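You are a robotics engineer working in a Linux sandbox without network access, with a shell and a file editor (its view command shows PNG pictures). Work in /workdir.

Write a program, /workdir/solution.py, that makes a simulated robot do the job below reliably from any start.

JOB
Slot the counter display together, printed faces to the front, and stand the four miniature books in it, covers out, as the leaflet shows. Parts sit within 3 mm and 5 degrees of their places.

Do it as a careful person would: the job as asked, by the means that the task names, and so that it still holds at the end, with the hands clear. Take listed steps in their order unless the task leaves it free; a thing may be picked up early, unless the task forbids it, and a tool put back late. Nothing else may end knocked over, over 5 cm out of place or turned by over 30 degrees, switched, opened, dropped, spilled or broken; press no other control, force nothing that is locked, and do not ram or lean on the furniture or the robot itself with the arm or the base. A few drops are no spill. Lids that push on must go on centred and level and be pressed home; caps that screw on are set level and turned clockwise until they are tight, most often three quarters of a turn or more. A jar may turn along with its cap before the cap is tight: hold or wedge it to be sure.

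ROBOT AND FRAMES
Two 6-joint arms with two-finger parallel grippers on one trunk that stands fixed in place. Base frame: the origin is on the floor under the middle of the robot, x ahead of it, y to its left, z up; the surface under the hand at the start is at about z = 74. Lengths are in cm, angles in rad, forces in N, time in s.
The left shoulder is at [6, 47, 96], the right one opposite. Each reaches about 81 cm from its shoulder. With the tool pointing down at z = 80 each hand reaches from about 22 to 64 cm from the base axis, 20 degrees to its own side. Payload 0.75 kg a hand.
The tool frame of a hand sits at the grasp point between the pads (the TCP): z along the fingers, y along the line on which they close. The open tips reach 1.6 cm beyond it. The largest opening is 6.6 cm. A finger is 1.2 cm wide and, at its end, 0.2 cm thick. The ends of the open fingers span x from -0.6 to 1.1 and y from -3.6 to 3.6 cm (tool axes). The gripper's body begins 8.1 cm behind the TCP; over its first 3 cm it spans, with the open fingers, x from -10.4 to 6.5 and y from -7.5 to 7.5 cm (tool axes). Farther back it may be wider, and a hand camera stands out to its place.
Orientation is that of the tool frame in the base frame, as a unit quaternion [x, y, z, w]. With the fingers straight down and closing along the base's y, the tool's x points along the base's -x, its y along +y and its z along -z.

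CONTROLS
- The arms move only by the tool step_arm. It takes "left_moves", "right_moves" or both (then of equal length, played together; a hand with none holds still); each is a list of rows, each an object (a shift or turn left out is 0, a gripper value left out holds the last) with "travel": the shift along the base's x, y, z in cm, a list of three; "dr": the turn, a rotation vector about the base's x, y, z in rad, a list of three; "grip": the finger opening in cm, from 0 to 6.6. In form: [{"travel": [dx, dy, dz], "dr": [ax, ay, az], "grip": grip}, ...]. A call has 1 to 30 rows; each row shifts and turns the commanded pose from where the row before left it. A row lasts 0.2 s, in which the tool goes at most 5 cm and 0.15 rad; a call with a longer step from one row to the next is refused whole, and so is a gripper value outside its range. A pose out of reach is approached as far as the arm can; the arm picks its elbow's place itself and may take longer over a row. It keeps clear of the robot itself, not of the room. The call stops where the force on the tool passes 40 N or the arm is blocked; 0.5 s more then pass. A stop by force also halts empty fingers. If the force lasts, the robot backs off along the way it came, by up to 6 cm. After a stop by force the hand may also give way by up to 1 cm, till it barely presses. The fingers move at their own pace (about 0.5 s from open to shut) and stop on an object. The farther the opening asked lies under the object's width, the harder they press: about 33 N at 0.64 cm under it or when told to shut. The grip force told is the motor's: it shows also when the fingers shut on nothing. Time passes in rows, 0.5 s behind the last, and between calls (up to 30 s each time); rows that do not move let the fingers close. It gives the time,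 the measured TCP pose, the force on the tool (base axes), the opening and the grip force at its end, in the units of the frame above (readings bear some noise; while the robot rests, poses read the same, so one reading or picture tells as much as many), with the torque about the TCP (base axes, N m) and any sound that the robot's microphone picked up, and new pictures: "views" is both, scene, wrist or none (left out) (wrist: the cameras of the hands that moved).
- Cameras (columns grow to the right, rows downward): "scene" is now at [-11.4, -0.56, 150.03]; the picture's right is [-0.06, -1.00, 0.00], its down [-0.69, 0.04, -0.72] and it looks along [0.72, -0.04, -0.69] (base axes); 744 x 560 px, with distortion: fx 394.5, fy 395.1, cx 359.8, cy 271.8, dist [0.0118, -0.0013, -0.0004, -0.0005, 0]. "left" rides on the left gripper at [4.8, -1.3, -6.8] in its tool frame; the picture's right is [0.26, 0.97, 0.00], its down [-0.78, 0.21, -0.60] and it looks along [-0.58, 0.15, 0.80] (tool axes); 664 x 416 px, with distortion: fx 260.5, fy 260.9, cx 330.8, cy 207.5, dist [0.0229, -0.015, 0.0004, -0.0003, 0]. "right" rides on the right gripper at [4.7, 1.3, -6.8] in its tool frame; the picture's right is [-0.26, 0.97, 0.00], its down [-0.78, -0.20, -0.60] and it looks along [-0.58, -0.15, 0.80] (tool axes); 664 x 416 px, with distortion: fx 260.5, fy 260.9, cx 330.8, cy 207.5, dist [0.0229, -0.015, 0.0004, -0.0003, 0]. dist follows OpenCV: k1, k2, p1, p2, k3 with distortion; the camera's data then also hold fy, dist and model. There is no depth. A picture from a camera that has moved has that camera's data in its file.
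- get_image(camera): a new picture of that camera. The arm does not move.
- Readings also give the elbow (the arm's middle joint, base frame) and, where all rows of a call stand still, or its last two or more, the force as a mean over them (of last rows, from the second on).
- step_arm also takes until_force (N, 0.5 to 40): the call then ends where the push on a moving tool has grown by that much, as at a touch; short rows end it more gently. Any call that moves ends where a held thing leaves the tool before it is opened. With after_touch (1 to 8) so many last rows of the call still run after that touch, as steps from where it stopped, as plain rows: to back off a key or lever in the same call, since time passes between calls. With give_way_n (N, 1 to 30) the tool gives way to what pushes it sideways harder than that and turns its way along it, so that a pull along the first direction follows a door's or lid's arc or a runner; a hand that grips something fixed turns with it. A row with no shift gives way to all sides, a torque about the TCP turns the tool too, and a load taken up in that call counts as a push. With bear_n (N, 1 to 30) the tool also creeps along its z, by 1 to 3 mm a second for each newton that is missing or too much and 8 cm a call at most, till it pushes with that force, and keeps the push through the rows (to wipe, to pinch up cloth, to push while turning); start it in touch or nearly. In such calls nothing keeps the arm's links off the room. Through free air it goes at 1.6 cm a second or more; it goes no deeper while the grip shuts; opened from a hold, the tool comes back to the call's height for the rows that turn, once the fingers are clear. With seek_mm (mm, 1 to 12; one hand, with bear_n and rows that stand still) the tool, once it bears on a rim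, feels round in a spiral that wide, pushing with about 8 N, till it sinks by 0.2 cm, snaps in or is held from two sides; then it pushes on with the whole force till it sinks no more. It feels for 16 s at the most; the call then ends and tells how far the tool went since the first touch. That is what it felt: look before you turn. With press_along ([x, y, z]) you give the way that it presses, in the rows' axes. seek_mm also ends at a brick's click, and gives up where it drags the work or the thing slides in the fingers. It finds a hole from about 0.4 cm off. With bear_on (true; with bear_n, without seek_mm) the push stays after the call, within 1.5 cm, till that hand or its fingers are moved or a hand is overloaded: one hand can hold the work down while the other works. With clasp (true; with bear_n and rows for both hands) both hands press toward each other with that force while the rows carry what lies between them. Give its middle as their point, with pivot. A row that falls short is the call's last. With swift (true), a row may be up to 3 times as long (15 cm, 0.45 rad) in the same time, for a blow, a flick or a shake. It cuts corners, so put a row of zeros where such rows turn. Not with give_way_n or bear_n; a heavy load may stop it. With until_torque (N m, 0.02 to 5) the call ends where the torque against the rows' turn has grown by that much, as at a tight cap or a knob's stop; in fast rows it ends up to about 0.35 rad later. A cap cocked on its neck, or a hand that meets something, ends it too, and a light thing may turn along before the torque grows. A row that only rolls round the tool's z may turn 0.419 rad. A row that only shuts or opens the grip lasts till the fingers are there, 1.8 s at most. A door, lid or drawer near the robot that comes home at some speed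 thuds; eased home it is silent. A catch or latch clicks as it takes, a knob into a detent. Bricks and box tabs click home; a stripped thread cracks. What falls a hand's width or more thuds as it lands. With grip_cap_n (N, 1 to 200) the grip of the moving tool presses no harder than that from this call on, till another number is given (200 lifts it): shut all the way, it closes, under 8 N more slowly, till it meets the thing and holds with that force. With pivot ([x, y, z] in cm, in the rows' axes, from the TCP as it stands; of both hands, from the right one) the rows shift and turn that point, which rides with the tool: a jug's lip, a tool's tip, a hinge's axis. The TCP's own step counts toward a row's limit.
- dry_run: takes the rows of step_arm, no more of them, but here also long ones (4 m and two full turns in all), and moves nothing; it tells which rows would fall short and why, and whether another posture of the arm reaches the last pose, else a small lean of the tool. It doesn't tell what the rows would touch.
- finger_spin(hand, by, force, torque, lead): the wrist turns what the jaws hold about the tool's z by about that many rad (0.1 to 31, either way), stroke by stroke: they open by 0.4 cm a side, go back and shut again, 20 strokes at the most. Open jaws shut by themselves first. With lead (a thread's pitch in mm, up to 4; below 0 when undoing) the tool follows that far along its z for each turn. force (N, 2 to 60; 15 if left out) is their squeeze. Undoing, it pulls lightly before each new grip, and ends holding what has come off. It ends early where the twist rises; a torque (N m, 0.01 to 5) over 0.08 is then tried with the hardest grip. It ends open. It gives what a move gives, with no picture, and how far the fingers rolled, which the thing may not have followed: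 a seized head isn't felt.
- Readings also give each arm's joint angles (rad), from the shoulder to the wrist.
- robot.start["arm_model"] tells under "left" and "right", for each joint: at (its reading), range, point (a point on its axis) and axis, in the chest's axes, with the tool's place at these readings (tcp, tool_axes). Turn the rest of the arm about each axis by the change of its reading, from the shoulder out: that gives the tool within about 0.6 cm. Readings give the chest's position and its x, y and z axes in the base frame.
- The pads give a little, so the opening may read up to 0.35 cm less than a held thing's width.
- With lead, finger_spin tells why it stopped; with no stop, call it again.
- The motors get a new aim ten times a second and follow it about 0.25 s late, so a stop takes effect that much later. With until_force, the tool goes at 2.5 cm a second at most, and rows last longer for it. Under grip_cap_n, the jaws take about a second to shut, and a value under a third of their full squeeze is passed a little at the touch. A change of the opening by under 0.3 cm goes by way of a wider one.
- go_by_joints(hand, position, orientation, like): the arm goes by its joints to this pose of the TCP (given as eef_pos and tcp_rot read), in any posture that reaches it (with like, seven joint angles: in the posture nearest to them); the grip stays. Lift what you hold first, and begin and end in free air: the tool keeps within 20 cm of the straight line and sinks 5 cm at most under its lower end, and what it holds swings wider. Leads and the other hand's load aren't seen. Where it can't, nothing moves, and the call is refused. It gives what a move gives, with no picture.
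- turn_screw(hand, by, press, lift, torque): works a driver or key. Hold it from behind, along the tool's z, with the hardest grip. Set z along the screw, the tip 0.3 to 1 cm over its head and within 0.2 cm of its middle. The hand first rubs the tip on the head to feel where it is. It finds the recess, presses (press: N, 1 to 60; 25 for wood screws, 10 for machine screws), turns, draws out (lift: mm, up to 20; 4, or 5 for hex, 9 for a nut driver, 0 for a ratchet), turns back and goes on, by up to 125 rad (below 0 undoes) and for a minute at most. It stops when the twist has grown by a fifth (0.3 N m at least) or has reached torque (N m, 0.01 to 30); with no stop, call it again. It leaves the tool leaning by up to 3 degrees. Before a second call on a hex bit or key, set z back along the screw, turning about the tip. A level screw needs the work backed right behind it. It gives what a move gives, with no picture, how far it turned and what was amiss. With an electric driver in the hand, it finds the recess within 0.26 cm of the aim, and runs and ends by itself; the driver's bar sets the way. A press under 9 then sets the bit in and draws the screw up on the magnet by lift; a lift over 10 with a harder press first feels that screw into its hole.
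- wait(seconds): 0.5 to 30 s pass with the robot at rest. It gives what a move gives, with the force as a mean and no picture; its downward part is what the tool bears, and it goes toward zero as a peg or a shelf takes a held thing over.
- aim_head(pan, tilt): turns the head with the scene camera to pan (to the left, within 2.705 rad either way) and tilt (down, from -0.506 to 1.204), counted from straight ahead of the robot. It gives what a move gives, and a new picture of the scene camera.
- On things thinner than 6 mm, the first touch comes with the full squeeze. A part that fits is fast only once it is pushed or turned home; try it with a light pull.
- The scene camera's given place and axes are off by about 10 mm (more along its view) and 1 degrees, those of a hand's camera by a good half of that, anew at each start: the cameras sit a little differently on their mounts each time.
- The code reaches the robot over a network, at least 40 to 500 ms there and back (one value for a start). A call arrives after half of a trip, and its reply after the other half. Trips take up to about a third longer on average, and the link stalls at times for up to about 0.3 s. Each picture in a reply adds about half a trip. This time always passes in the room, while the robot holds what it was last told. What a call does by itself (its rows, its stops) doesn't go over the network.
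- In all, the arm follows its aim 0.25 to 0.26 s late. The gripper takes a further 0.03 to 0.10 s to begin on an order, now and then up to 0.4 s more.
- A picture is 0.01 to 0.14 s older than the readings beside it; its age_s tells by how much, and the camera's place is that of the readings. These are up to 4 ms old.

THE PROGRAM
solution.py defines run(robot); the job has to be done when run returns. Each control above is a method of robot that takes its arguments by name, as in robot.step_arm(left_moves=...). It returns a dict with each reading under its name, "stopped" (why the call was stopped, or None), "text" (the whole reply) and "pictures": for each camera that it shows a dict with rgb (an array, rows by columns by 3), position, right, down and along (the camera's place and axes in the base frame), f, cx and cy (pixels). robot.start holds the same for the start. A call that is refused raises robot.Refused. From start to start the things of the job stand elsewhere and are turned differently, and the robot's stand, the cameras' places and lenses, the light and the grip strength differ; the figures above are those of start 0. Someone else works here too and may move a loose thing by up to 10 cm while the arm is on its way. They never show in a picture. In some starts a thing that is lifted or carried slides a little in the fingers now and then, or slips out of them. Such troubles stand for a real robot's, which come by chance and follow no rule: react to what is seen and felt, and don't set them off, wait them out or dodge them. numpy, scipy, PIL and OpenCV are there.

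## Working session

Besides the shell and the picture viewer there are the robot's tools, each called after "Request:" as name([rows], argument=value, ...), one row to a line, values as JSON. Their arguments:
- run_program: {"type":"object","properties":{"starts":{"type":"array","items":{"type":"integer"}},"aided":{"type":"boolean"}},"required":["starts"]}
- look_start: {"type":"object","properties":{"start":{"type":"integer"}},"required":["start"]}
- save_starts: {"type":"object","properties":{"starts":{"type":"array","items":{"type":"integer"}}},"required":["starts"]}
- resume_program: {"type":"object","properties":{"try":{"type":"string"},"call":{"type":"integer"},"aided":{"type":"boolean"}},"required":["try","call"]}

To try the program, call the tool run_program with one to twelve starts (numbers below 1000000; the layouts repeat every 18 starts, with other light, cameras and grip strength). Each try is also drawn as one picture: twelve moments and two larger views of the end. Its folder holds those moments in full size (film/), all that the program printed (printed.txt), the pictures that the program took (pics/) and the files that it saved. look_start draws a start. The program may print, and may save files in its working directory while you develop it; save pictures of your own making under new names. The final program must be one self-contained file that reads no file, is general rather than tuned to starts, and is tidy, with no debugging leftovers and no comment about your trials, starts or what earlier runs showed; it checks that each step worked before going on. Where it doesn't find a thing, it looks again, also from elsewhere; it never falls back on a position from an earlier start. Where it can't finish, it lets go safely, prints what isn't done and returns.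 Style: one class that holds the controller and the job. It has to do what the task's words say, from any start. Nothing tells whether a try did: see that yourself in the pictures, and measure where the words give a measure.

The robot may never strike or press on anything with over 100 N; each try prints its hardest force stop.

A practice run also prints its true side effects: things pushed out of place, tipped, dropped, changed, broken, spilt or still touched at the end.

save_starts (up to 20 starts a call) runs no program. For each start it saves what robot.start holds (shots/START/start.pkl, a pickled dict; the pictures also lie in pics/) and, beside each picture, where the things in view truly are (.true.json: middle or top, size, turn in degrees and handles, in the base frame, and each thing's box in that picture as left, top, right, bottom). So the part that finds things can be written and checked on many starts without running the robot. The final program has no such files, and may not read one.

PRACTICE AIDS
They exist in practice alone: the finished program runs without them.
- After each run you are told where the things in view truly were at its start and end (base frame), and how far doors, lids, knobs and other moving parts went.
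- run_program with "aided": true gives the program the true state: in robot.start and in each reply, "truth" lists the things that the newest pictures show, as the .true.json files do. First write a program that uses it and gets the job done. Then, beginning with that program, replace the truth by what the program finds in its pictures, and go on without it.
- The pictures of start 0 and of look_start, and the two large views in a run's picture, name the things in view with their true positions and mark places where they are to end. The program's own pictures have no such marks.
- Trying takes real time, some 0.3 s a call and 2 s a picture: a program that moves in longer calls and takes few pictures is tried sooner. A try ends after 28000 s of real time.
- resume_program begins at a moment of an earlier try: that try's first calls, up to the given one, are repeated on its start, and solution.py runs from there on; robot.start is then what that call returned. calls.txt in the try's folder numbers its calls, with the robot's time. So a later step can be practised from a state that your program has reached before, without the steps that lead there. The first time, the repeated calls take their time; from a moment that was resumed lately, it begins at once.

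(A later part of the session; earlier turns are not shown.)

Request:
run_program(starts=[172,173,174,175,176,177,178,179,180,181,182,183])

```text
start 172: the program ran to its end; ended at 812 s after 507 calls; force stops 0; side effects: none; picture: runs/035_start172/film.png
truly, at the start (base frame, cm): display plinth middle [46.4, 3.2, 75.0], turned -139.0 degrees; side panel middle [57.0, 32.1, 82.5], turned -84.0 degrees; side panel middle [57.8, 25.2, 82.5], turned -84.0 degrees; front lip middle [38.2, -25.4, 76.6], turned -83.0 degrees; middle panel middle [57.8, -23.2, 79.2], turned -83.0 degrees; back panel middle [63.6, -22.5, 83.3], turned -83.0 degrees; card step middle [45.1, -29.9, 77.8], turned -81.0 degrees; header sign middle [51.6, -23.9, 78.8], turned -83.0 degrees; red miniature book middle [47.4, 23.2, 78.9], turned -174.0 degrees; green miniature book middle [41.4, 33.5, 78.9], turned 72.0 degrees; yellow miniature book middle [47.3, 34.3, 78.9], turned -161.0 degrees; blue miniature book middle [41.0, 22.4, 78.9], turned -174.0 degrees; cross panel holder middle [51.1, -24.0, 75.0], turned -83.0 degrees; side panel holder middle [51.4, 28.3, 75.1], turned -84.0 degrees
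truly, at the end (base frame, cm): display plinth middle [41.0, -1.2, 75.0], turned -148.0 degrees; side panel middle [34.6, -5.2, 82.3], turned -148.0 degrees; side panel middle [47.3, 2.8, 82.3], turned -148.0 degrees; front lip middle [38.5, 2.7, 77.8], turned -148.0 degrees; middle panel middle [40.5, -0.5, 80.4], turned -148.0 degrees; back panel middle [42.9, -4.4, 84.5], turned -148.0 degrees; card step middle [41.9, -2.4, 79.0], turned 33.0 degrees; header sign middle [42.9, -4.4, 95.0], turned -148.0 degrees; red miniature book middle [44.8, -0.5, 86.1], turned 123.0 degrees; green miniature book middle [38.7, -4.3, 86.1], turned 123.0 degrees; yellow miniature book middle [42.5, 3.0, 80.1], turned 123.0 degrees; blue miniature book middle [36.4, -0.9, 80.1], turned 122.0 degrees; side panel holder middle [51.4, 28.3, 75.1], turned -84.0 degrees; cross panel holder middle [51.3, -23.9, 75.0], turned -84.0 degrees
The display is assembled and the books are in it.

start 173: the program ran to its end; ended at 741 s after 372 calls; force stops 0; side effects: display back on the floor; picture: runs/035_start173/film.png
truly, at the start (base frame, cm): display plinth middle [46.5, -1.7, 75.0], turned -157.0 degrees; side panel middle [59.0, 27.8, 82.5], turned -86.0 degrees; side panel middle [59.4, 20.8, 82.5], turned -86.0 degrees; front lip middle [41.2, -27.4, 76.6], turned -103.0 degrees; middle panel middle [60.5, -31.7, 79.2], turned -103.0 degrees; back panel middle [66.1, -33.0, 83.3], turned -103.0 degrees; card step middle [47.5, -28.8, 77.8], turned -103.0 degrees; header sign middle [54.3, -30.3, 78.8], turned -103.0 degrees; red miniature book middle [49.0, 19.3, 78.9], turned -176.0 degrees; green miniature book middle [41.9, 28.2, 78.9],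 turned -176.0 degrees; yellow miniature book middle [48.4, 28.7, 78.9], turned -176.0 degrees; blue miniature book middle [42.5, 18.8, 78.9], turned -176.0 degrees; cross panel holder middle [53.9, -30.2, 75.0], turned -103.0 degrees; side panel holder middle [53.2, 24.3, 75.1], turned -86.0 degrees
truly, at the end (base frame, cm): display plinth middle [41.1, -5.6, 75.0], turned -148.0 degrees; side panel middle [34.7, -9.6, 82.3], turned -148.0 degrees; side panel middle [47.5, -1.7, 82.3], turned -148.0 degrees; front lip middle [41.2, -27.4, 76.6], turned -103.0 degrees; middle panel middle [60.5, -31.7, 79.2], turned -103.0 degrees; back panel middle [5.5, 27.5, 3.2], turned -5.0 degrees; card step middle [41.9, -6.8, 79.0], turned 32.0 degrees; header sign middle [54.4, -30.3, 78.8], turned -103.0 degrees; red miniature book middle [49.0, 19.3, 78.9], turned -176.0 degrees; green miniature book middle [41.9, 28.2, 78.9], turned -176.0 degrees; yellow miniature book middle [48.4, 28.7, 78.9], turned -176.0 degrees; blue miniature book middle [42.5, 18.8, 78.9], turned -176.0 degrees; cross panel holder middle [53.9, -30.2, 75.0], turned -103.0 degrees; side panel holder middle [53.2, 24.3, 75.1], turned -86.0 degrees
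Trouble: the back does not go home
Trouble: the back does not go home
Trouble: the right hand cannot reach
Trouble: the right hand cannot reach
Trouble: the right hand cannot reach
Trouble: the right hand cannot reach
Trouble: the right hand cannot reach
Not in place: back, middle, lip, header, red, green, yellow, blue

start 174: the program ran to its end; ended at 926 s after 545 calls; force stops 0; side effects: none; picture: runs/035_start174/film.png
truly, at the start (base frame, cm): display plinth middle [47.3, -0.1, 75.0], turned 40.0 degrees; side panel middle [54.0, 31.7, 82.5], turned -88.0 degrees; side panel middle [54.2, 24.7, 82.5], turned -88.0 degrees; front lip middle [34.5, -30.6, 76.6], turned -75.0 degrees; middle panel middle [53.6, -25.6, 79.2], turned -75.0 degrees; back panel middle [59.2, -24.1, 83.3], turned -75.0 degrees; card step middle [40.2, -27.6, 77.8], turned 98.0 degrees; header sign middle [47.5, -27.2, 78.8], turned -75.0 degrees; red miniature book middle [43.7, 23.5, 78.9], turned -178.0 degrees; green miniature book middle [35.3, 30.6, 78.9], turned -159.0 degrees; yellow miniature book middle [43.4, 32.9, 78.9], turned -178.0 degrees; blue miniature book middle [37.2, 23.3, 78.9], turned -178.0 degrees; cross panel holder middle [47.0, -27.3, 75.0], turned -75.0 degrees; side panel holder middle [48.1, 28.4, 75.1], turned -88.0 degrees
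truly, at the end (base frame, cm): display plinth middle [35.3, -4.9, 75.0], turned -151.0 degrees; side panel middle [28.8, -8.5, 82.3], turned -151.0 degrees; side panel middle [42.0, -1.3, 82.3], turned -151.0 degrees; front lip middle [33.2, -0.8, 77.8], turned -151.0 degrees; middle panel middle [35.0, -4.2, 80.4], turned -151.0 degrees; back panel middle [37.2, -8.2, 84.5], turned -151.0 degrees; card step middle [36.1, -6.2, 79.0], turned -152.0 degrees; header sign middle [37.2, -8.2, 95.0], turned -152.0 degrees; red miniature book middle [39.3, -4.6, 86.1], turned 119.0 degrees; green miniature book middle [32.9, -7.8, 86.1], turned 118.0 degrees; yellow miniature book middle [37.2, -0.8, 80.1], turned 119.0 degrees; blue miniature book middle [30.8, -4.3, 80.1], turned 119.0 degrees; side panel holder middle [48.1, 28.4, 75.1], turned -88.0 degrees; cross panel holder middle [47.1, -27.3, 75.0], turned -75.0 degrees
The display is assembled and the books are in it.

start 175: the program ran to its end; ended at 891 s after 538 calls; force stops 0; side effects: none; picture: runs/035_start175/film.png
truly, at the start (base frame, cm): display plinth middle [42.6, 9.1, 75.0], turned -7.0 degrees; side panel middle [52.3, 34.9, 82.5], turned -84.0 degrees; side panel middle [52.9, 27.9, 82.5], turned -84.0 degrees; front lip middle [33.6, -20.2, 76.6], turned -91.0 degrees; middle panel middle [53.4, -20.4, 79.2], turned -91.0 degrees; back panel middle [59.2, -20.5, 83.3], turned -91.0 degrees; card step middle [36.1, -6.1, 77.0], turned 2.0 degrees; header sign middle [47.1, -20.3, 78.8], turned -91.0 degrees; red miniature book middle [42.6, 26.1, 78.9], turned -174.0 degrees; green miniature book middle [35.2, 34.8, 78.9], turned -174.0 degrees; yellow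 miniature book middle [41.6, 35.4, 78.9], turned -174.0 degrees; blue miniature book middle [36.1, 25.4, 78.9], turned -174.0 degrees; side panel holder middle [46.6, 31.2, 75.1], turned -84.0 degrees; cross panel holder middle [46.6, -20.3, 75.0], turned -91.0 degrees
truly, at the end (base frame, cm): display plinth middle [36.7, 3.7, 75.0], turned -143.0 degrees; side panel middle [30.7, -0.7, 82.3], turned -143.0 degrees; side panel middle [42.8, 8.2, 82.3], turned -143.0 degrees; front lip middle [34.0, 7.5, 77.8], turned -143.0 degrees; middle panel middle [36.3, 4.4, 80.4], turned -143.0 degrees; back panel middle [39.0, 0.7, 84.5], turned -143.0 degrees; card step middle [37.6, 2.6, 79.0], turned -143.0 degrees; header sign middle [39.1, 0.8, 95.0], turned -143.0 degrees; red miniature book middle [40.6, 4.7, 86.1], turned 127.0 degrees; green miniature book middle [34.9, 0.4, 86.1], turned 127.0 degrees; yellow miniature book middle [38.1, 8.1, 80.1], turned 128.0 degrees; blue miniature book middle [32.3, 3.9, 80.1], turned 127.0 degrees; side panel holder middle [46.6, 31.2, 75.1], turned -84.0 degrees; cross panel holder middle [46.6, -20.3, 75.0], turned -91.0 degrees
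Trouble: the step is not where it was
The display is assembled and the books are in it.

start 176: the program ran to its end; ended at 1134 s after 564 calls; force stops 0; side effects: none; picture: runs/035_start176/film.png
truly, at the start (base frame, cm): display plinth middle [54.1, 4.6, 75.0], turned -179.0 degrees; side panel middle [57.6, 31.8, 82.5], turned -83.0 degrees; side panel middle [58.5, 24.9, 82.5], turned -83.0 degrees; front lip middle [39.6, -17.4, 76.6], turned -103.0 degrees; middle panel middle [58.9, -21.7, 79.2], turned -103.0 degrees; back panel middle [64.5, -23.0, 83.3], turned -103.0 degrees; card step middle [45.4, -22.0, 77.8], turned -77.0 degrees; header sign middle [52.7, -20.3, 78.8], turned -103.0 degrees; red miniature book middle [48.2, 22.7, 78.9], turned -173.0 degrees; green miniature book middle [40.5, 31.2, 78.9], turned -173.0 degrees; yellow miniature book middle [47.0, 32.0, 78.9], turned -173.0 degrees; blue miniature book middle [41.7, 21.8, 78.9], turned -173.0 degrees; side panel holder middle [52.1, 27.9, 75.1], turned -83.0 degrees; cross panel holder middle [52.2, -20.2, 75.0], turned -103.0 degrees
truly, at the end (base frame, cm): display plinth middle [39.1, 2.5, 75.0], turned -150.0 degrees; side panel middle [32.6, -1.3, 82.3], turned -150.0 degrees; side panel middle [45.6, 6.3, 82.3], turned -150.0 degrees; front lip middle [36.8, 6.5, 77.8], turned -150.0 degrees; middle panel middle [38.7, 3.2, 80.4], turned -150.0 degrees; back panel middle [41.0, -0.8, 84.5], turned -150.0 degrees; card step middle [39.8, 1.2, 79.0], turned 30.0 degrees; header sign middle [40.9, -0.8, 95.0], turned -150.0 degrees; red miniature book middle [42.9, 3.0, 86.1], turned 120.0 degrees; green miniature book middle [36.8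, -0.7, 86.1], turned 121.0 degrees; yellow miniature book middle [40.8, 6.6, 80.1], turned 120.0 degrees; blue miniature book middle [34.6, 3.0, 80.1], turned 120.0 degrees; side panel holder middle [52.1, 27.9, 75.1], turned -83.0 degrees; cross panel holder middle [52.2, -20.2, 75.0], turned -103.0 degrees
The display is assembled and the books are in it.

start 177: the program ran to its end; ended at 959 s after 589 calls; force stops 0; side effects: none; picture: runs/035_start177/film.png
truly, at the start (base frame, cm): display plinth middle [37.5, -5.6, 75.0], turned 93.0 degrees; side panel middle [51.8, 26.8, 82.5], turned -94.0 degrees; side panel middle [51.4, 19.8, 82.5], turned -94.0 degrees; front lip middle [34.3, -30.2, 76.6], turned -94.0 degrees; middle panel middle [54.1, -31.4, 79.2], turned -94.0 degrees; back panel middle [59.9, -31.8, 83.3], turned -94.0 degrees; card step middle [40.8, -30.6, 77.8], turned -94.0 degrees; header sign middle [47.8, -31.0, 78.8], turned -94.0 degrees; red miniature book middle [39.5, 17.8, 78.9], turned 124.0 degrees; green miniature book middle [35.0, 28.6, 78.9], turned 176.0 degrees; yellow miniature book middle [41.5, 29.0, 78.9], turned 176.0 degrees; blue miniature book middle [34.4, 20.1, 78.9], turned 176.0 degrees; cross panel holder middle [47.3, -31.0, 75.0], turned -94.0 degrees; side panel holder middle [45.6, 24.1, 75.1], turned -94.0 degrees; counter display leaflet middle [72.7, 4.4, 87.3], turned -91.0 degrees
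truly, at the end (base frame, cm): display plinth middle [36.6, -6.2, 75.0], turned -150.0 degrees; side panel middle [30.1, -9.9, 82.3], turned -150.0 degrees; side panel middle [43.1, -2.4, 82.3], turned -150.0 degrees; front lip middle [34.3, -2.1, 77.8], turned -150.0 degrees; middle panel middle [36.2, -5.4, 80.4], turned -150.0 degrees; back panel middle [38.5, -9.4, 84.5], turned -150.0 degrees; card step middle [37.3, -7.5, 79.0], turned 31.0 degrees; header sign middle [38.5, -9.4, 95.0], turned -150.0 degrees; red miniature book middle [40.5, -5.6, 86.1], turned 121.0 degrees; green miniature book middle [34.3, -9.1, 86.1], turned 120.0 degrees; yellow miniature book middle [38.4, -2.0, 80.1], turned 120.0 degrees; blue miniature book middle [32.2, -5.5, 80.1], turned 121.0 degrees; cross panel holder middle [47.2, -31.0, 75.0], turned -94.0 degrees; side panel holder middle [45.6, 24.1, 75.1], turned -94.0 degrees
The display is assembled and the books are in it.

start 178: the program ran to its end; ended at 886 s after 513 calls; force stops 0; side effects: none; picture: runs/035_start178/film.png
truly, at the start (base frame, cm): display plinth middle [53.8, -1.2, 75.0], turned -63.0 degrees; side panel middle [50.7, 25.9, 82.5], turned -92.0 degrees; side panel middle [50.5, 18.9, 82.5], turned -92.0 degrees; front lip middle [34.3, -27.0, 76.6], turned -87.0 degrees; middle panel middle [54.1, -26.0, 79.2], turned -87.0 degrees; back panel middle [59.9, -25.7, 83.3], turned -87.0 degrees; card step middle [34.9, 0.5, 77.0], turned 100.0 degrees; header sign middle [47.8, -26.3, 78.8], turned -87.0 degrees; red miniature book middle [40.0, 18.4, 78.9], turned 178.0 degrees; green miniature book middle [33.8, 28.0, 78.9], turned 178.0 degrees; yellow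 miniature book middle [39.5, 26.7, 78.9], turned -5.0 degrees; blue miniature book middle [33.5, 18.6, 78.9], turned 178.0 degrees; side panel holder middle [44.6, 22.9, 75.1], turned -92.0 degrees; cross panel holder middle [47.3, -26.3, 75.0], turned -87.0 degrees
truly, at the end (base frame, cm): display plinth middle [36.9, -3.6, 75.0], turned -145.0 degrees; side panel middle [30.7, -7.9, 82.3], turned -145.0 degrees; side panel middle [43.0, 0.7, 82.3], turned -145.0 degrees; front lip middle [34.2, 0.2, 77.8], turned -145.0 degrees; middle panel middle [36.4, -3.0, 80.4], turned -145.0 degrees; back panel middle [39.1, -6.7, 84.5], turned -145.0 degrees; card step middle [37.8, -4.9, 79.0], turned -145.0 degrees; header sign middle [39.1, -6.6, 95.0], turned -145.0 degrees; red miniature book middle [40.7, -2.6, 86.1], turned 125.0 degrees; green miniature book middle [34.9, -6.9, 86.1], turned 125.0 degrees; yellow miniature book middle [38.2, 0.6, 80.1], turned 125.0 degrees; blue miniature book middle [32.4, -3.5, 80.1], turned 125.0 degrees; cross panel holder middle [47.3, -26.3, 75.0], turned -87.0 degrees; side panel holder middle [44.6, 22.9, 75.1], turned -92.0 degrees
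Trouble: the step is not where it was
The display is assembled and the books are in it.

start 179: the program ran to its end; ended at 1002 s after 474 calls; force stops 0; side effects: none; picture: runs/035_start179/film.png
truly, at the start (base frame, cm): display plinth middle [52.5, -5.0, 75.0], turned -62.0 degrees; side panel middle [52.5, 27.9, 82.5], turned -84.0 degrees; side panel middle [53.2, 20.9, 82.5], turned -84.0 degrees; front lip middle [35.1, -32.8, 76.6], turned -85.0 degrees; middle panel middle [54.8, -31.2, 79.2], turned -85.0 degrees; back panel middle [60.5, -30.7, 83.3], turned -85.0 degrees; card step middle [29.3, -29.7, 77.0], turned 87.0 degrees; header sign middle [48.5, -31.7, 78.8], turned -85.0 degrees; red miniature book middle [42.9, 19.0, 78.9], turned -174.0 degrees; green miniature book middle [33.8, 28.8, 78.9], turned -114.0 degrees; yellow miniature book middle [41.9, 28.4, 78.9], turned -174.0 degrees; blue miniature book middle [36.4, 18.4, 78.9], turned -174.0 degrees; side panel holder middle [46.9, 24.2, 75.1], turned -84.0 degrees; cross panel holder middle [48.0, -31.7, 75.0], turned -85.0 degrees
truly, at the end (base frame, cm): display plinth middle [35.8, -5.2, 75.0], turned -147.0 degrees; side panel middle [29.5, -9.2, 82.3], turned -147.0 degrees; side panel middle [42.1, -1.1, 82.3], turned -147.0 degrees; front lip middle [33.3, -1.3, 77.8], turned -147.0 degrees; middle panel middle [35.4, -4.5, 80.4], turned -147.0 degrees; back panel middle [37.9, -8.4, 84.5], turned -147.0 degrees; card step middle [36.6, -6.5, 79.0], turned -147.0 degrees; header sign middle [37.8, -8.4, 95.0], turned -147.0 degrees; red miniature book middle [39.7, -4.4, 86.1], turned 124.0 degrees; green miniature book middle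 [33.7, -8.4, 86.1], turned 123.0 degrees; yellow miniature book middle [37.3, -1.0, 80.1], turned 123.0 degrees; blue miniature book middle [31.4, -4.9, 80.1], turned 124.0 degrees; cross panel holder middle [48.0, -31.7, 75.0], turned -85.0 degrees; side panel holder middle [46.9, 24.2, 75.1], turned -84.0 degrees
The display is assembled and the books are in it.

start 180: the program ran to its end; ended at 836 s after 492 calls; force stops 0; side effects: none; picture: runs/035_start180/film.png
truly, at the start (base frame, cm): display plinth middle [55.6, 0.5, 75.0], turned 172.0 degrees; side panel middle [54.1, 24.6, 82.5], turned -95.0 degrees; side panel middle [53.4, 17.7, 82.5], turned -95.0 degrees; front lip middle [35.5, -30.0, 76.6], turned -87.0 degrees; middle panel middle [55.2, -28.8, 79.2], turned -87.0 degrees; back panel middle [61.0, -28.5, 83.3], turned -87.0 degrees; card step middle [35.7, -1.2, 77.0], turned -29.0 degrees; header sign middle [49.0, -29.2, 78.8], turned -87.0 degrees; red miniature book middle [42.9, 17.8, 78.9], turned 175.0 degrees; green miniature book middle [38.9, 27.4, 78.9], turned -19.0 degrees; yellow miniature book middle [43.8, 27.2, 78.9], turned 175.0 degrees; blue miniature book middle [36.4, 18.5, 78.9], turned 175.0 degrees; side panel holder middle [47.8, 22.1, 75.1], turned -95.0 degrees; cross panel holder middle [48.5, -29.3, 75.0], turned -87.0 degrees
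truly, at the end (base frame, cm): display plinth middle [36.6, -5.3, 75.0], turned -147.0 degrees; side panel middle [30.4, -9.5, 82.3], turned -147.0 degrees; side panel middle [42.9, -1.3, 82.3], turned -147.0 degrees; front lip middle [34.1, -1.5, 77.8], turned -147.0 degrees; middle panel middle [36.2, -4.7, 80.4], turned -147.0 degrees; back panel middle [38.7, -8.6, 84.5], turned -147.0 degrees; card step middle [37.5, -6.6, 79.0], turned 33.0 degrees; header sign middle [38.6, -8.7, 95.0], turned -147.0 degrees; red miniature book middle [40.5, -4.6, 86.1], turned 124.0 degrees; green miniature book middle [34.6, -8.6, 86.1], turned 124.0 degrees; yellow miniature book middle [38.3, -1.2, 80.1], turned 124.0 degrees; blue miniature book middle [32.1, -5.0, 80.1], turned 124.0 degrees; cross panel holder middle [48.5, -29.3, 75.0], turned -87.0 degrees; side panel holder middle [47.8, 22.1, 75.1], turned -95.0 degrees
The display is assembled and the books are in it.

start 181: the program ran to its end; ended at 1247 s after 641 calls; force stops 0; side effects: none; picture: runs/035_start181/film.png
truly, at the start (base frame, cm): display plinth middle [56.9, 3.0, 75.0], turned 85.0 degrees; side panel middle [57.2, 30.4, 82.5], turned -96.0 degrees; side panel middle [56.5, 23.4, 82.5], turned -96.0 degrees; front lip middle [39.5, -21.4, 76.6], turned -90.0 degrees; middle panel middle [59.3, -21.3, 79.2], turned -90.0 degrees; back panel middle [65.1, -21.2, 83.3], turned -90.0 degrees; card step middle [46.0, -21.4, 77.8], turned -90.0 degrees; header sign middle [53.0, -21.3, 78.8], turned -90.0 degrees; red miniature book middle [46.0, 23.7, 78.9], turned 174.0 degrees; green miniature book middle [40.5, 33.7, 78.9], turned 174.0 degrees; yellow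 miniature book middle [46.9, 33.0, 78.9], turned 174.0 degrees; blue miniature book middle [39.5, 24.4, 78.9], turned 174.0 degrees; cross panel holder middle [52.5, -21.3, 75.0], turned -90.0 degrees; side panel holder middle [50.9, 27.9, 75.1], turned -96.0 degrees
truly, at the end (base frame, cm): display plinth middle [39.7, 1.2, 75.0], turned -149.0 degrees; side panel middle [33.2, -2.7, 82.3], turned -149.0 degrees; side panel middle [46.1, 5.1, 82.3], turned -149.0 degrees; front lip middle [37.3, 5.2, 77.8], turned -149.0 degrees; middle panel middle [39.3, 1.9, 80.4], turned -149.0 degrees; back panel middle [41.7, -2.0, 84.5], turned -149.0 degrees; card step middle [40.5, 0.0, 79.0], turned 31.0 degrees; header sign middle [41.7, -2.0, 95.0], turned -149.0 degrees; red miniature book middle [43.6, 1.6, 86.1], turned 122.0 degrees; green miniature book middle [37.5, -2.0, 86.1], turned 122.0 degrees; yellow miniature book middle [41.5, 5.3, 80.1], turned 121.0 degrees; blue miniature book middle [35.2, 1.6, 80.1], turned 121.0 degrees; side panel holder middle [50.9, 27.9, 75.1], turned -96.0 degrees; cross panel holder middle [53.3, -21.2, 75.0], turned -90.0 degrees
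Trouble: the back does not go in
The display is assembled and the books are in it.

start 182: the program ran to its end; ended at 797 s after 496 calls; force stops 0; side effects: none; picture: runs/035_start182/film.png
truly, at the start (base frame, cm): display plinth middle [55.7, 5.1, 75.0], turned 103.0 degrees; side panel middle [53.8, 32.5, 82.5], turned -91.0 degrees; side panel middle [53.8, 25.5, 82.5], turned -91.0 degrees; front lip middle [35.4, -25.9, 76.6], turned -95.0 degrees; middle panel middle [55.1, -27.7, 79.2], turned -95.0 degrees; back panel middle [60.9, -28.3, 83.3], turned -95.0 degrees; card step middle [38.1, -4.2, 77.0], turned 102.0 degrees; header sign middle [48.9, -27.2, 78.8], turned -95.0 degrees; red miniature book middle [42.1, 23.6, 78.9], turned -112.0 degrees; green miniature book middle [34.9, 33.3, 78.9], turned -111.0 degrees; yellow miniature book middle [42.5, 33.2, 78.9], turned -139.0 degrees; blue miniature book middle [36.7, 24.9, 78.9], turned 179.0 degrees; side panel holder middle [47.8, 29.4, 75.1], turned -91.0 degrees; cross panel holder middle [48.4, -27.1, 75.0], turned -95.0 degrees
truly, at the end (base frame, cm): display plinth middle [36.5, -3.1, 75.0], turned -152.0 degrees; side panel middle [29.9, -6.6, 82.3], turned -152.0 degrees; side panel middle [43.1, 0.4, 82.3], turned -152.0 degrees; front lip middle [34.4, 1.0, 77.8], turned -152.0 degrees; middle panel middle [36.1, -2.4, 80.4], turned -152.0 degrees; back panel middle [38.3, -6.5, 84.5], turned -152.0 degrees; card step middle [37.2, -4.6, 79.0], turned -152.0 degrees; header sign middle [38.2, -6.5, 95.0], turned -152.0 degrees; red miniature book middle [40.4, -2.6, 86.1], turned -63.0 degrees; green miniature book middle [34.0, -6.0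, 86.1], turned 118.0 degrees; yellow miniature book middle [38.4, 1.0, 80.1], turned 118.0 degrees; blue miniature book middle [32.1, -2.4, 80.1], turned 119.0 degrees; side panel holder middle [47.8, 29.4, 75.1], turned -91.0 degrees; cross panel holder middle [48.5, -27.1, 75.0], turned -95.0 degrees
The display is assembled and the books are in it.

start 183: the program ran to its end; ended at 928 s after 555 calls; force stops 0; side effects: none; picture: runs/035_start183/film.png
truly, at the start (base frame, cm): display plinth middle [48.7, -12.1, 75.0], turned -24.0 degrees; side panel middle [53.4, 17.2, 82.5], turned -93.0 degrees; side panel middle [53.0, 10.2, 82.5], turned -93.0 degrees; front lip middle [33.6, -45.3, 76.6], turned -77.0 degrees; middle panel middle [52.9, -41.0, 79.2], turned -77.0 degrees; back panel middle [58.5, -39.7, 83.3], turned -77.0 degrees; card step middle [31.8, -16.6, 77.0], turned -86.0 degrees; header sign middle [46.8, -42.4, 78.8], turned -77.0 degrees; red miniature book middle [43.7, 10.8, 78.9], turned -19.0 degrees; green miniature book middle [36.6, 19.8, 78.9], turned 177.0 degrees; yellow miniature book middle [43.1, 19.4, 78.9], turned 177.0 degrees; blue miniature book middle [36.0, 10.4, 78.9], turned 177.0 degrees; side panel holder middle [47.3, 14.5, 75.1], turned -93.0 degrees; cross panel holder middle [46.3, -42.5, 75.0], turned -77.0 degrees
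truly, at the end (base frame, cm): display plinth middle [35.3, -8.5, 75.0], turned -146.0 degrees; side panel middle [29.1, -12.7, 82.3], turned -146.0 degrees; side panel middle [41.5, -4.2, 82.3], turned -146.0 degrees; front lip middle [32.7, -4.7, 77.8], turned -145.0 degrees; middle panel middle [34.8, -7.8, 80.4], turned -145.0 degrees; back panel middle [37.5, -11.6, 84.5], turned -145.0 degrees; card step middle [36.2, -9.8, 79.0], turned 34.0 degrees; header sign middle [37.4, -11.7, 95.0], turned -145.0 degrees; red miniature book middle [39.1, -7.6, 86.1], turned 125.0 degrees; green miniature book middle [33.2, -11.8, 86.1], turned 125.0 degrees; yellow miniature book middle [36.7, -4.3, 80.1], turned 125.0 degrees; blue miniature book middle [30.9, -8.2, 80.1], turned 124.0 degrees; cross panel holder middle [46.3, -42.5, 75.0], turned -77.0 degrees; side panel holder middle [47.3, 14.5, 75.1], turned -93.0 degrees
Trouble: the right arm was stopped: stopped in row 13 (right hand): the held thing left the tool; the commanded pose is now the measured one
The display is assembled and the books are in it.
```

View /workdir/runs/035_start173/film.png

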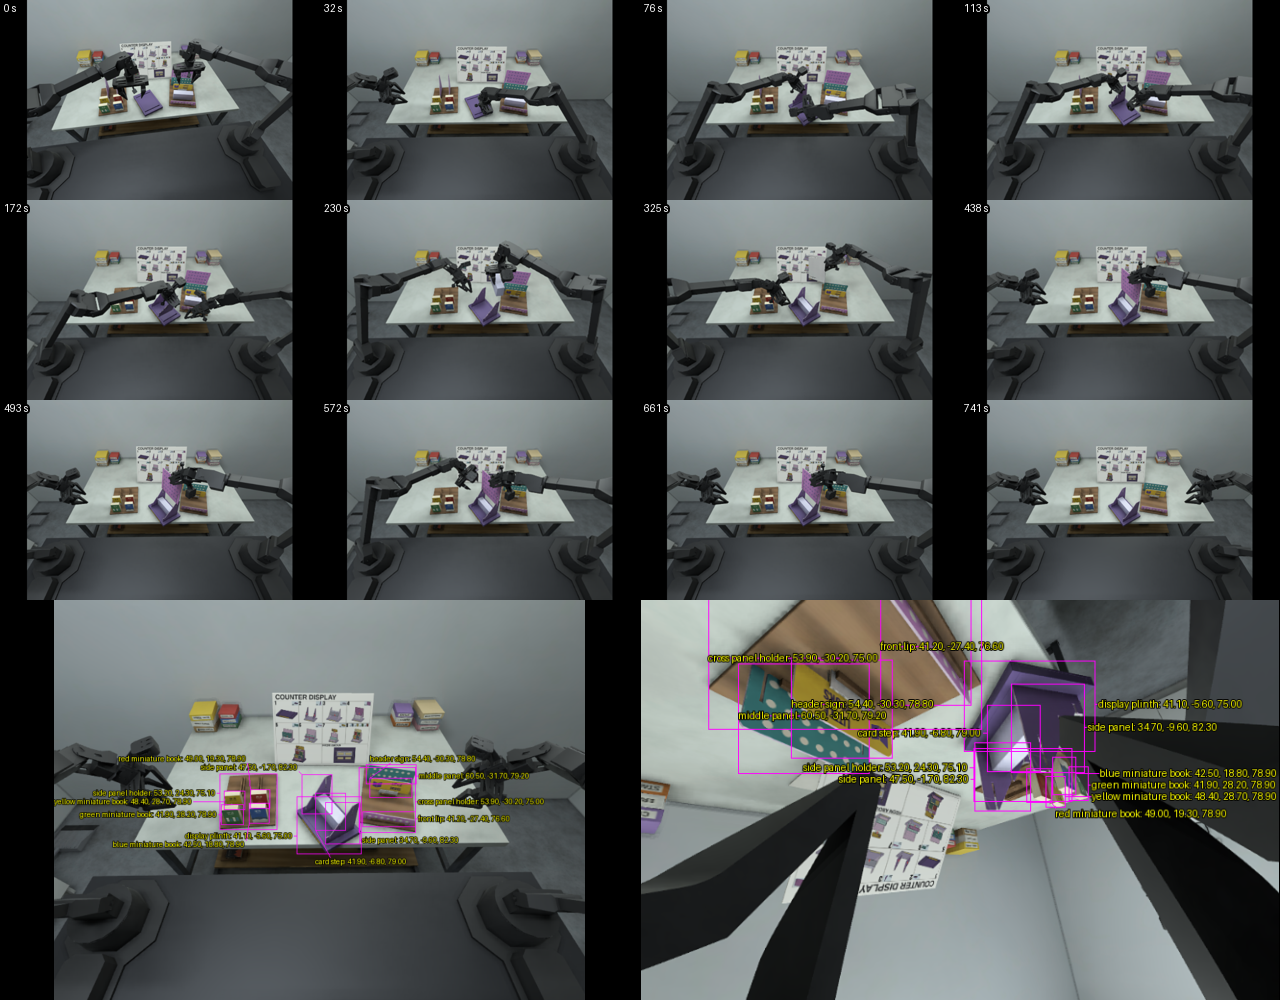

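View /workdir/runs/035_start182/film.png

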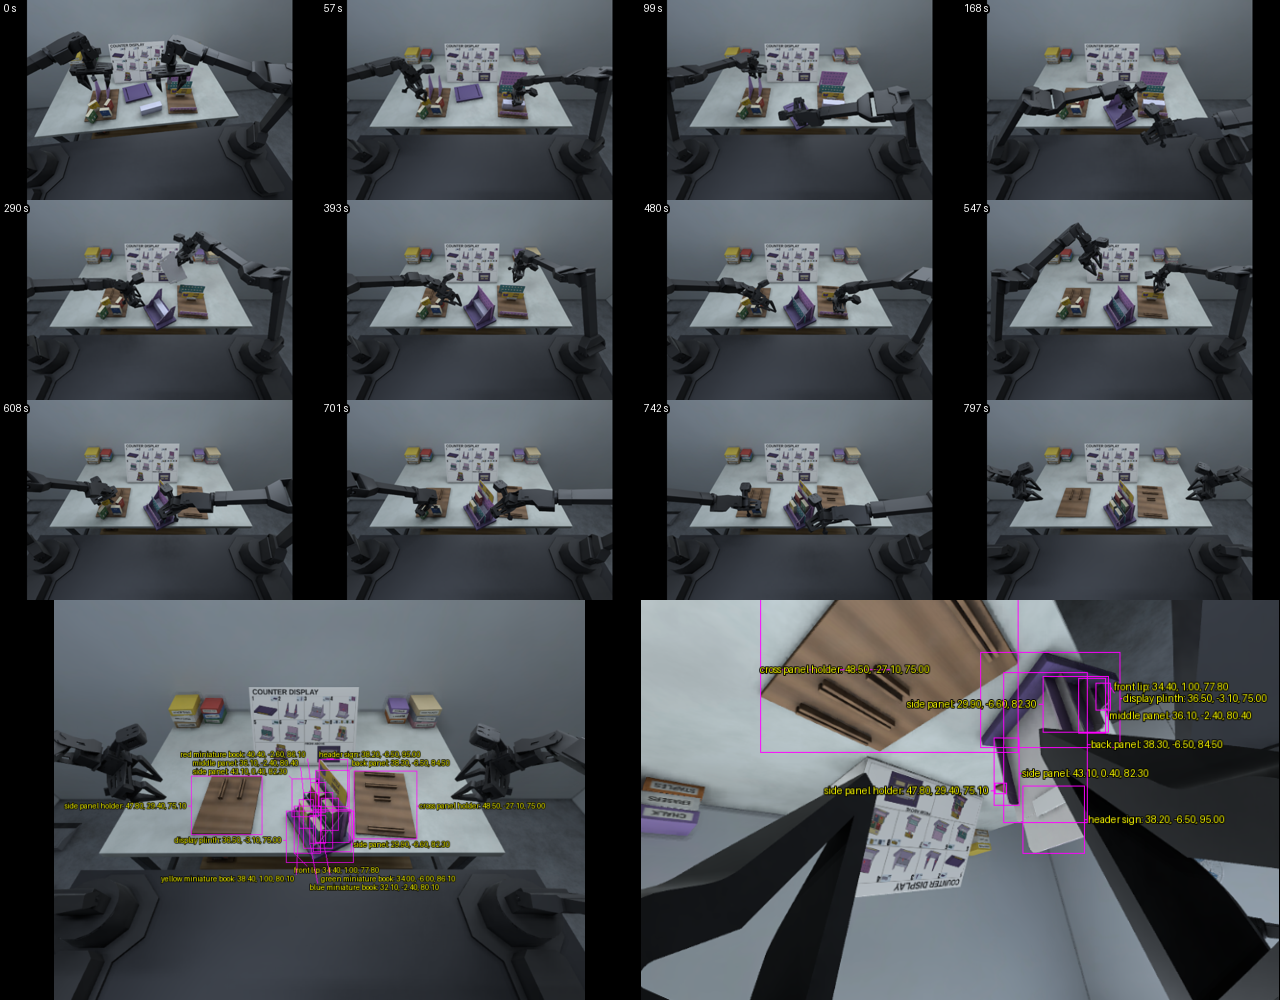

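```bash
cd /workdir && cp solution.py tmp/final_v13.py && cp -r src tmp/src_v13 && ls runs/035_start173 runs/035_start173/film && ls runs/035_start173/pics | wc -l && wc -l src/* && tail -130 runs/035_start173/calls.txt | cut -c1-220
```

```text
runs/035_start173:
calls.txt
film
film.png
pics
printed.txt
solution.py

runs/035_start173/film:
00_0s.png
01_32s.png
02_76s.png
03_113s.png
04_172s.png
05_230s.png
06_325s.png
07_438s.png
08_493s.png
09_572s.png
10_661s.png
11_741s.png
374
   255 src/a_geom.py
   219 src/b_vision.py
   154 src/c_fit.py
   130 src/d_arm.py
   151 src/e_search.py
   154 src/f_plan.py
   493 src/g_core.py
   120 src/h_stock.py
   242 src/i_take.py
   218 src/j_fit.py
    83 src/k_books.py
    66 src/l_job.py
     4 src/z_run.py
  2289 total
243 481.2 s get_image
244 481.7 s get_image
245 484.2 s wait
246 489.1 s step_arm
247 493.1 s step_arm
248 493.4 s get_image
249 494.0 s get_image
250 494.4 s get_image
251 496.5 s step_arm
252 500.4 s step_arm
253 500.8 s get_image
254 501.4 s get_image
255 504.5 s step_arm
256 507.2 s step_arm
257 509.9 s step_arm
258 510.2 s get_image
259 510.8 s get_image
260 515.3 s step_arm
261 515.7 s get_image
262 516.2 s get_image
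263 522.8 s step_arm
264 523.1 s get_image
265 523.6 s get_image
266 528.3 s step_arm
267 528.7 s get_image
268 529.2 s get_image
269 531.7 s wait
270 536.7 s step_arm
271 540.8 s step_arm
272 541.1 s get_image
273 541.7 s get_image
274 542.2 s get_image
275 544.3 s step_arm
276 548.4 s step_arm
277 548.7 s get_image
278 549.3 s get_image
279 552.4 s step_arm
280 552.7 s get_image
281 553.3 s get_image
282 556.8 s step_arm
283 559.7 s step_arm
284 562.4 s step_arm
285 565.0 s step_arm
286 565.3 s get_image
287 565.8 s get_image
288 569.3 s step_arm
289 572.0 s step_arm
290 572.3 s get_image
291 572.9 s get_image
292 577.6 s step_arm
293 578.0 s get_image
294 578.5 s get_image
295 584.8 s step_arm
296 585.2 s get_image
297 585.7 s get_image
298 590.2 s step_arm
299 590.6 s get_image
300 591.1 s get_image
301 593.5 s wait
302 598.4 s step_arm
303 602.4 s step_arm
304 602.8 s get_image
305 603.3 s get_image
306 603.8 s get_image
307 605.8 s step_arm
308 609.9 s step_arm
309 610.2 s get_image
310 610.8 s get_image
311 613.9 s step_arm
312 616.4 s step_arm
313 619.2 s step_arm
314 619.6 s get_image
315 620.1 s get_image
316 623.6 s step_arm
317 626.5 s step_arm
318 626.8 s get_image
319 627.3 s get_image
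320 630.9 s step_arm
321 633.5 s step_arm
322 636.4 s step_arm
323 636.7 s get_image
324 637.3 s get_image
325 641.8 s step_arm
326 642.1 s get_image
327 642.6 s get_image
328 649.0 s step_arm
329 649.4 s get_image
330 649.9 s get_image
331 652.4 s wait
332 656.2 s step_arm
333 660.3 s step_arm
334 660.6 s get_image
335 661.2 s get_image
336 661.7 s get_image
337 663.8 s step_arm
338 667.6 s step_arm
339 668.0 s get_image
340 668.5 s get_image
341 671.7 s step_arm
342 672.0 s get_image
343 672.6 s get_image
344 677.1 s step_arm
345 677.5 s get_image
346 678.0 s get_image
347 684.3 s step_arm
348 687.8 s step_arm
349 688.2 s get_image
350 688.7 s get_image
351 692.2 s step_arm
352 694.9 s step_arm
353 697.5 s step_arm
354 700.2 s step_arm
355 700.5 s get_image
356 701.0 s get_image
357 704.2 s step_arm
358 706.9 s step_arm
359 707.3 s get_image
360 707.8 s get_image
361 710.2 s wait
362 713.6 s step_arm
363 717.5 s step_arm
364 721.8 s step_arm
365 722.2 s get_image
366 722.7 s get_image
367 726.1 s step_arm
368 730.2 s step_arm
369 731.2 s step_arm
370 732.5 s step_arm
371 734.7 s step_arm
372 741.2 s step_arm
```

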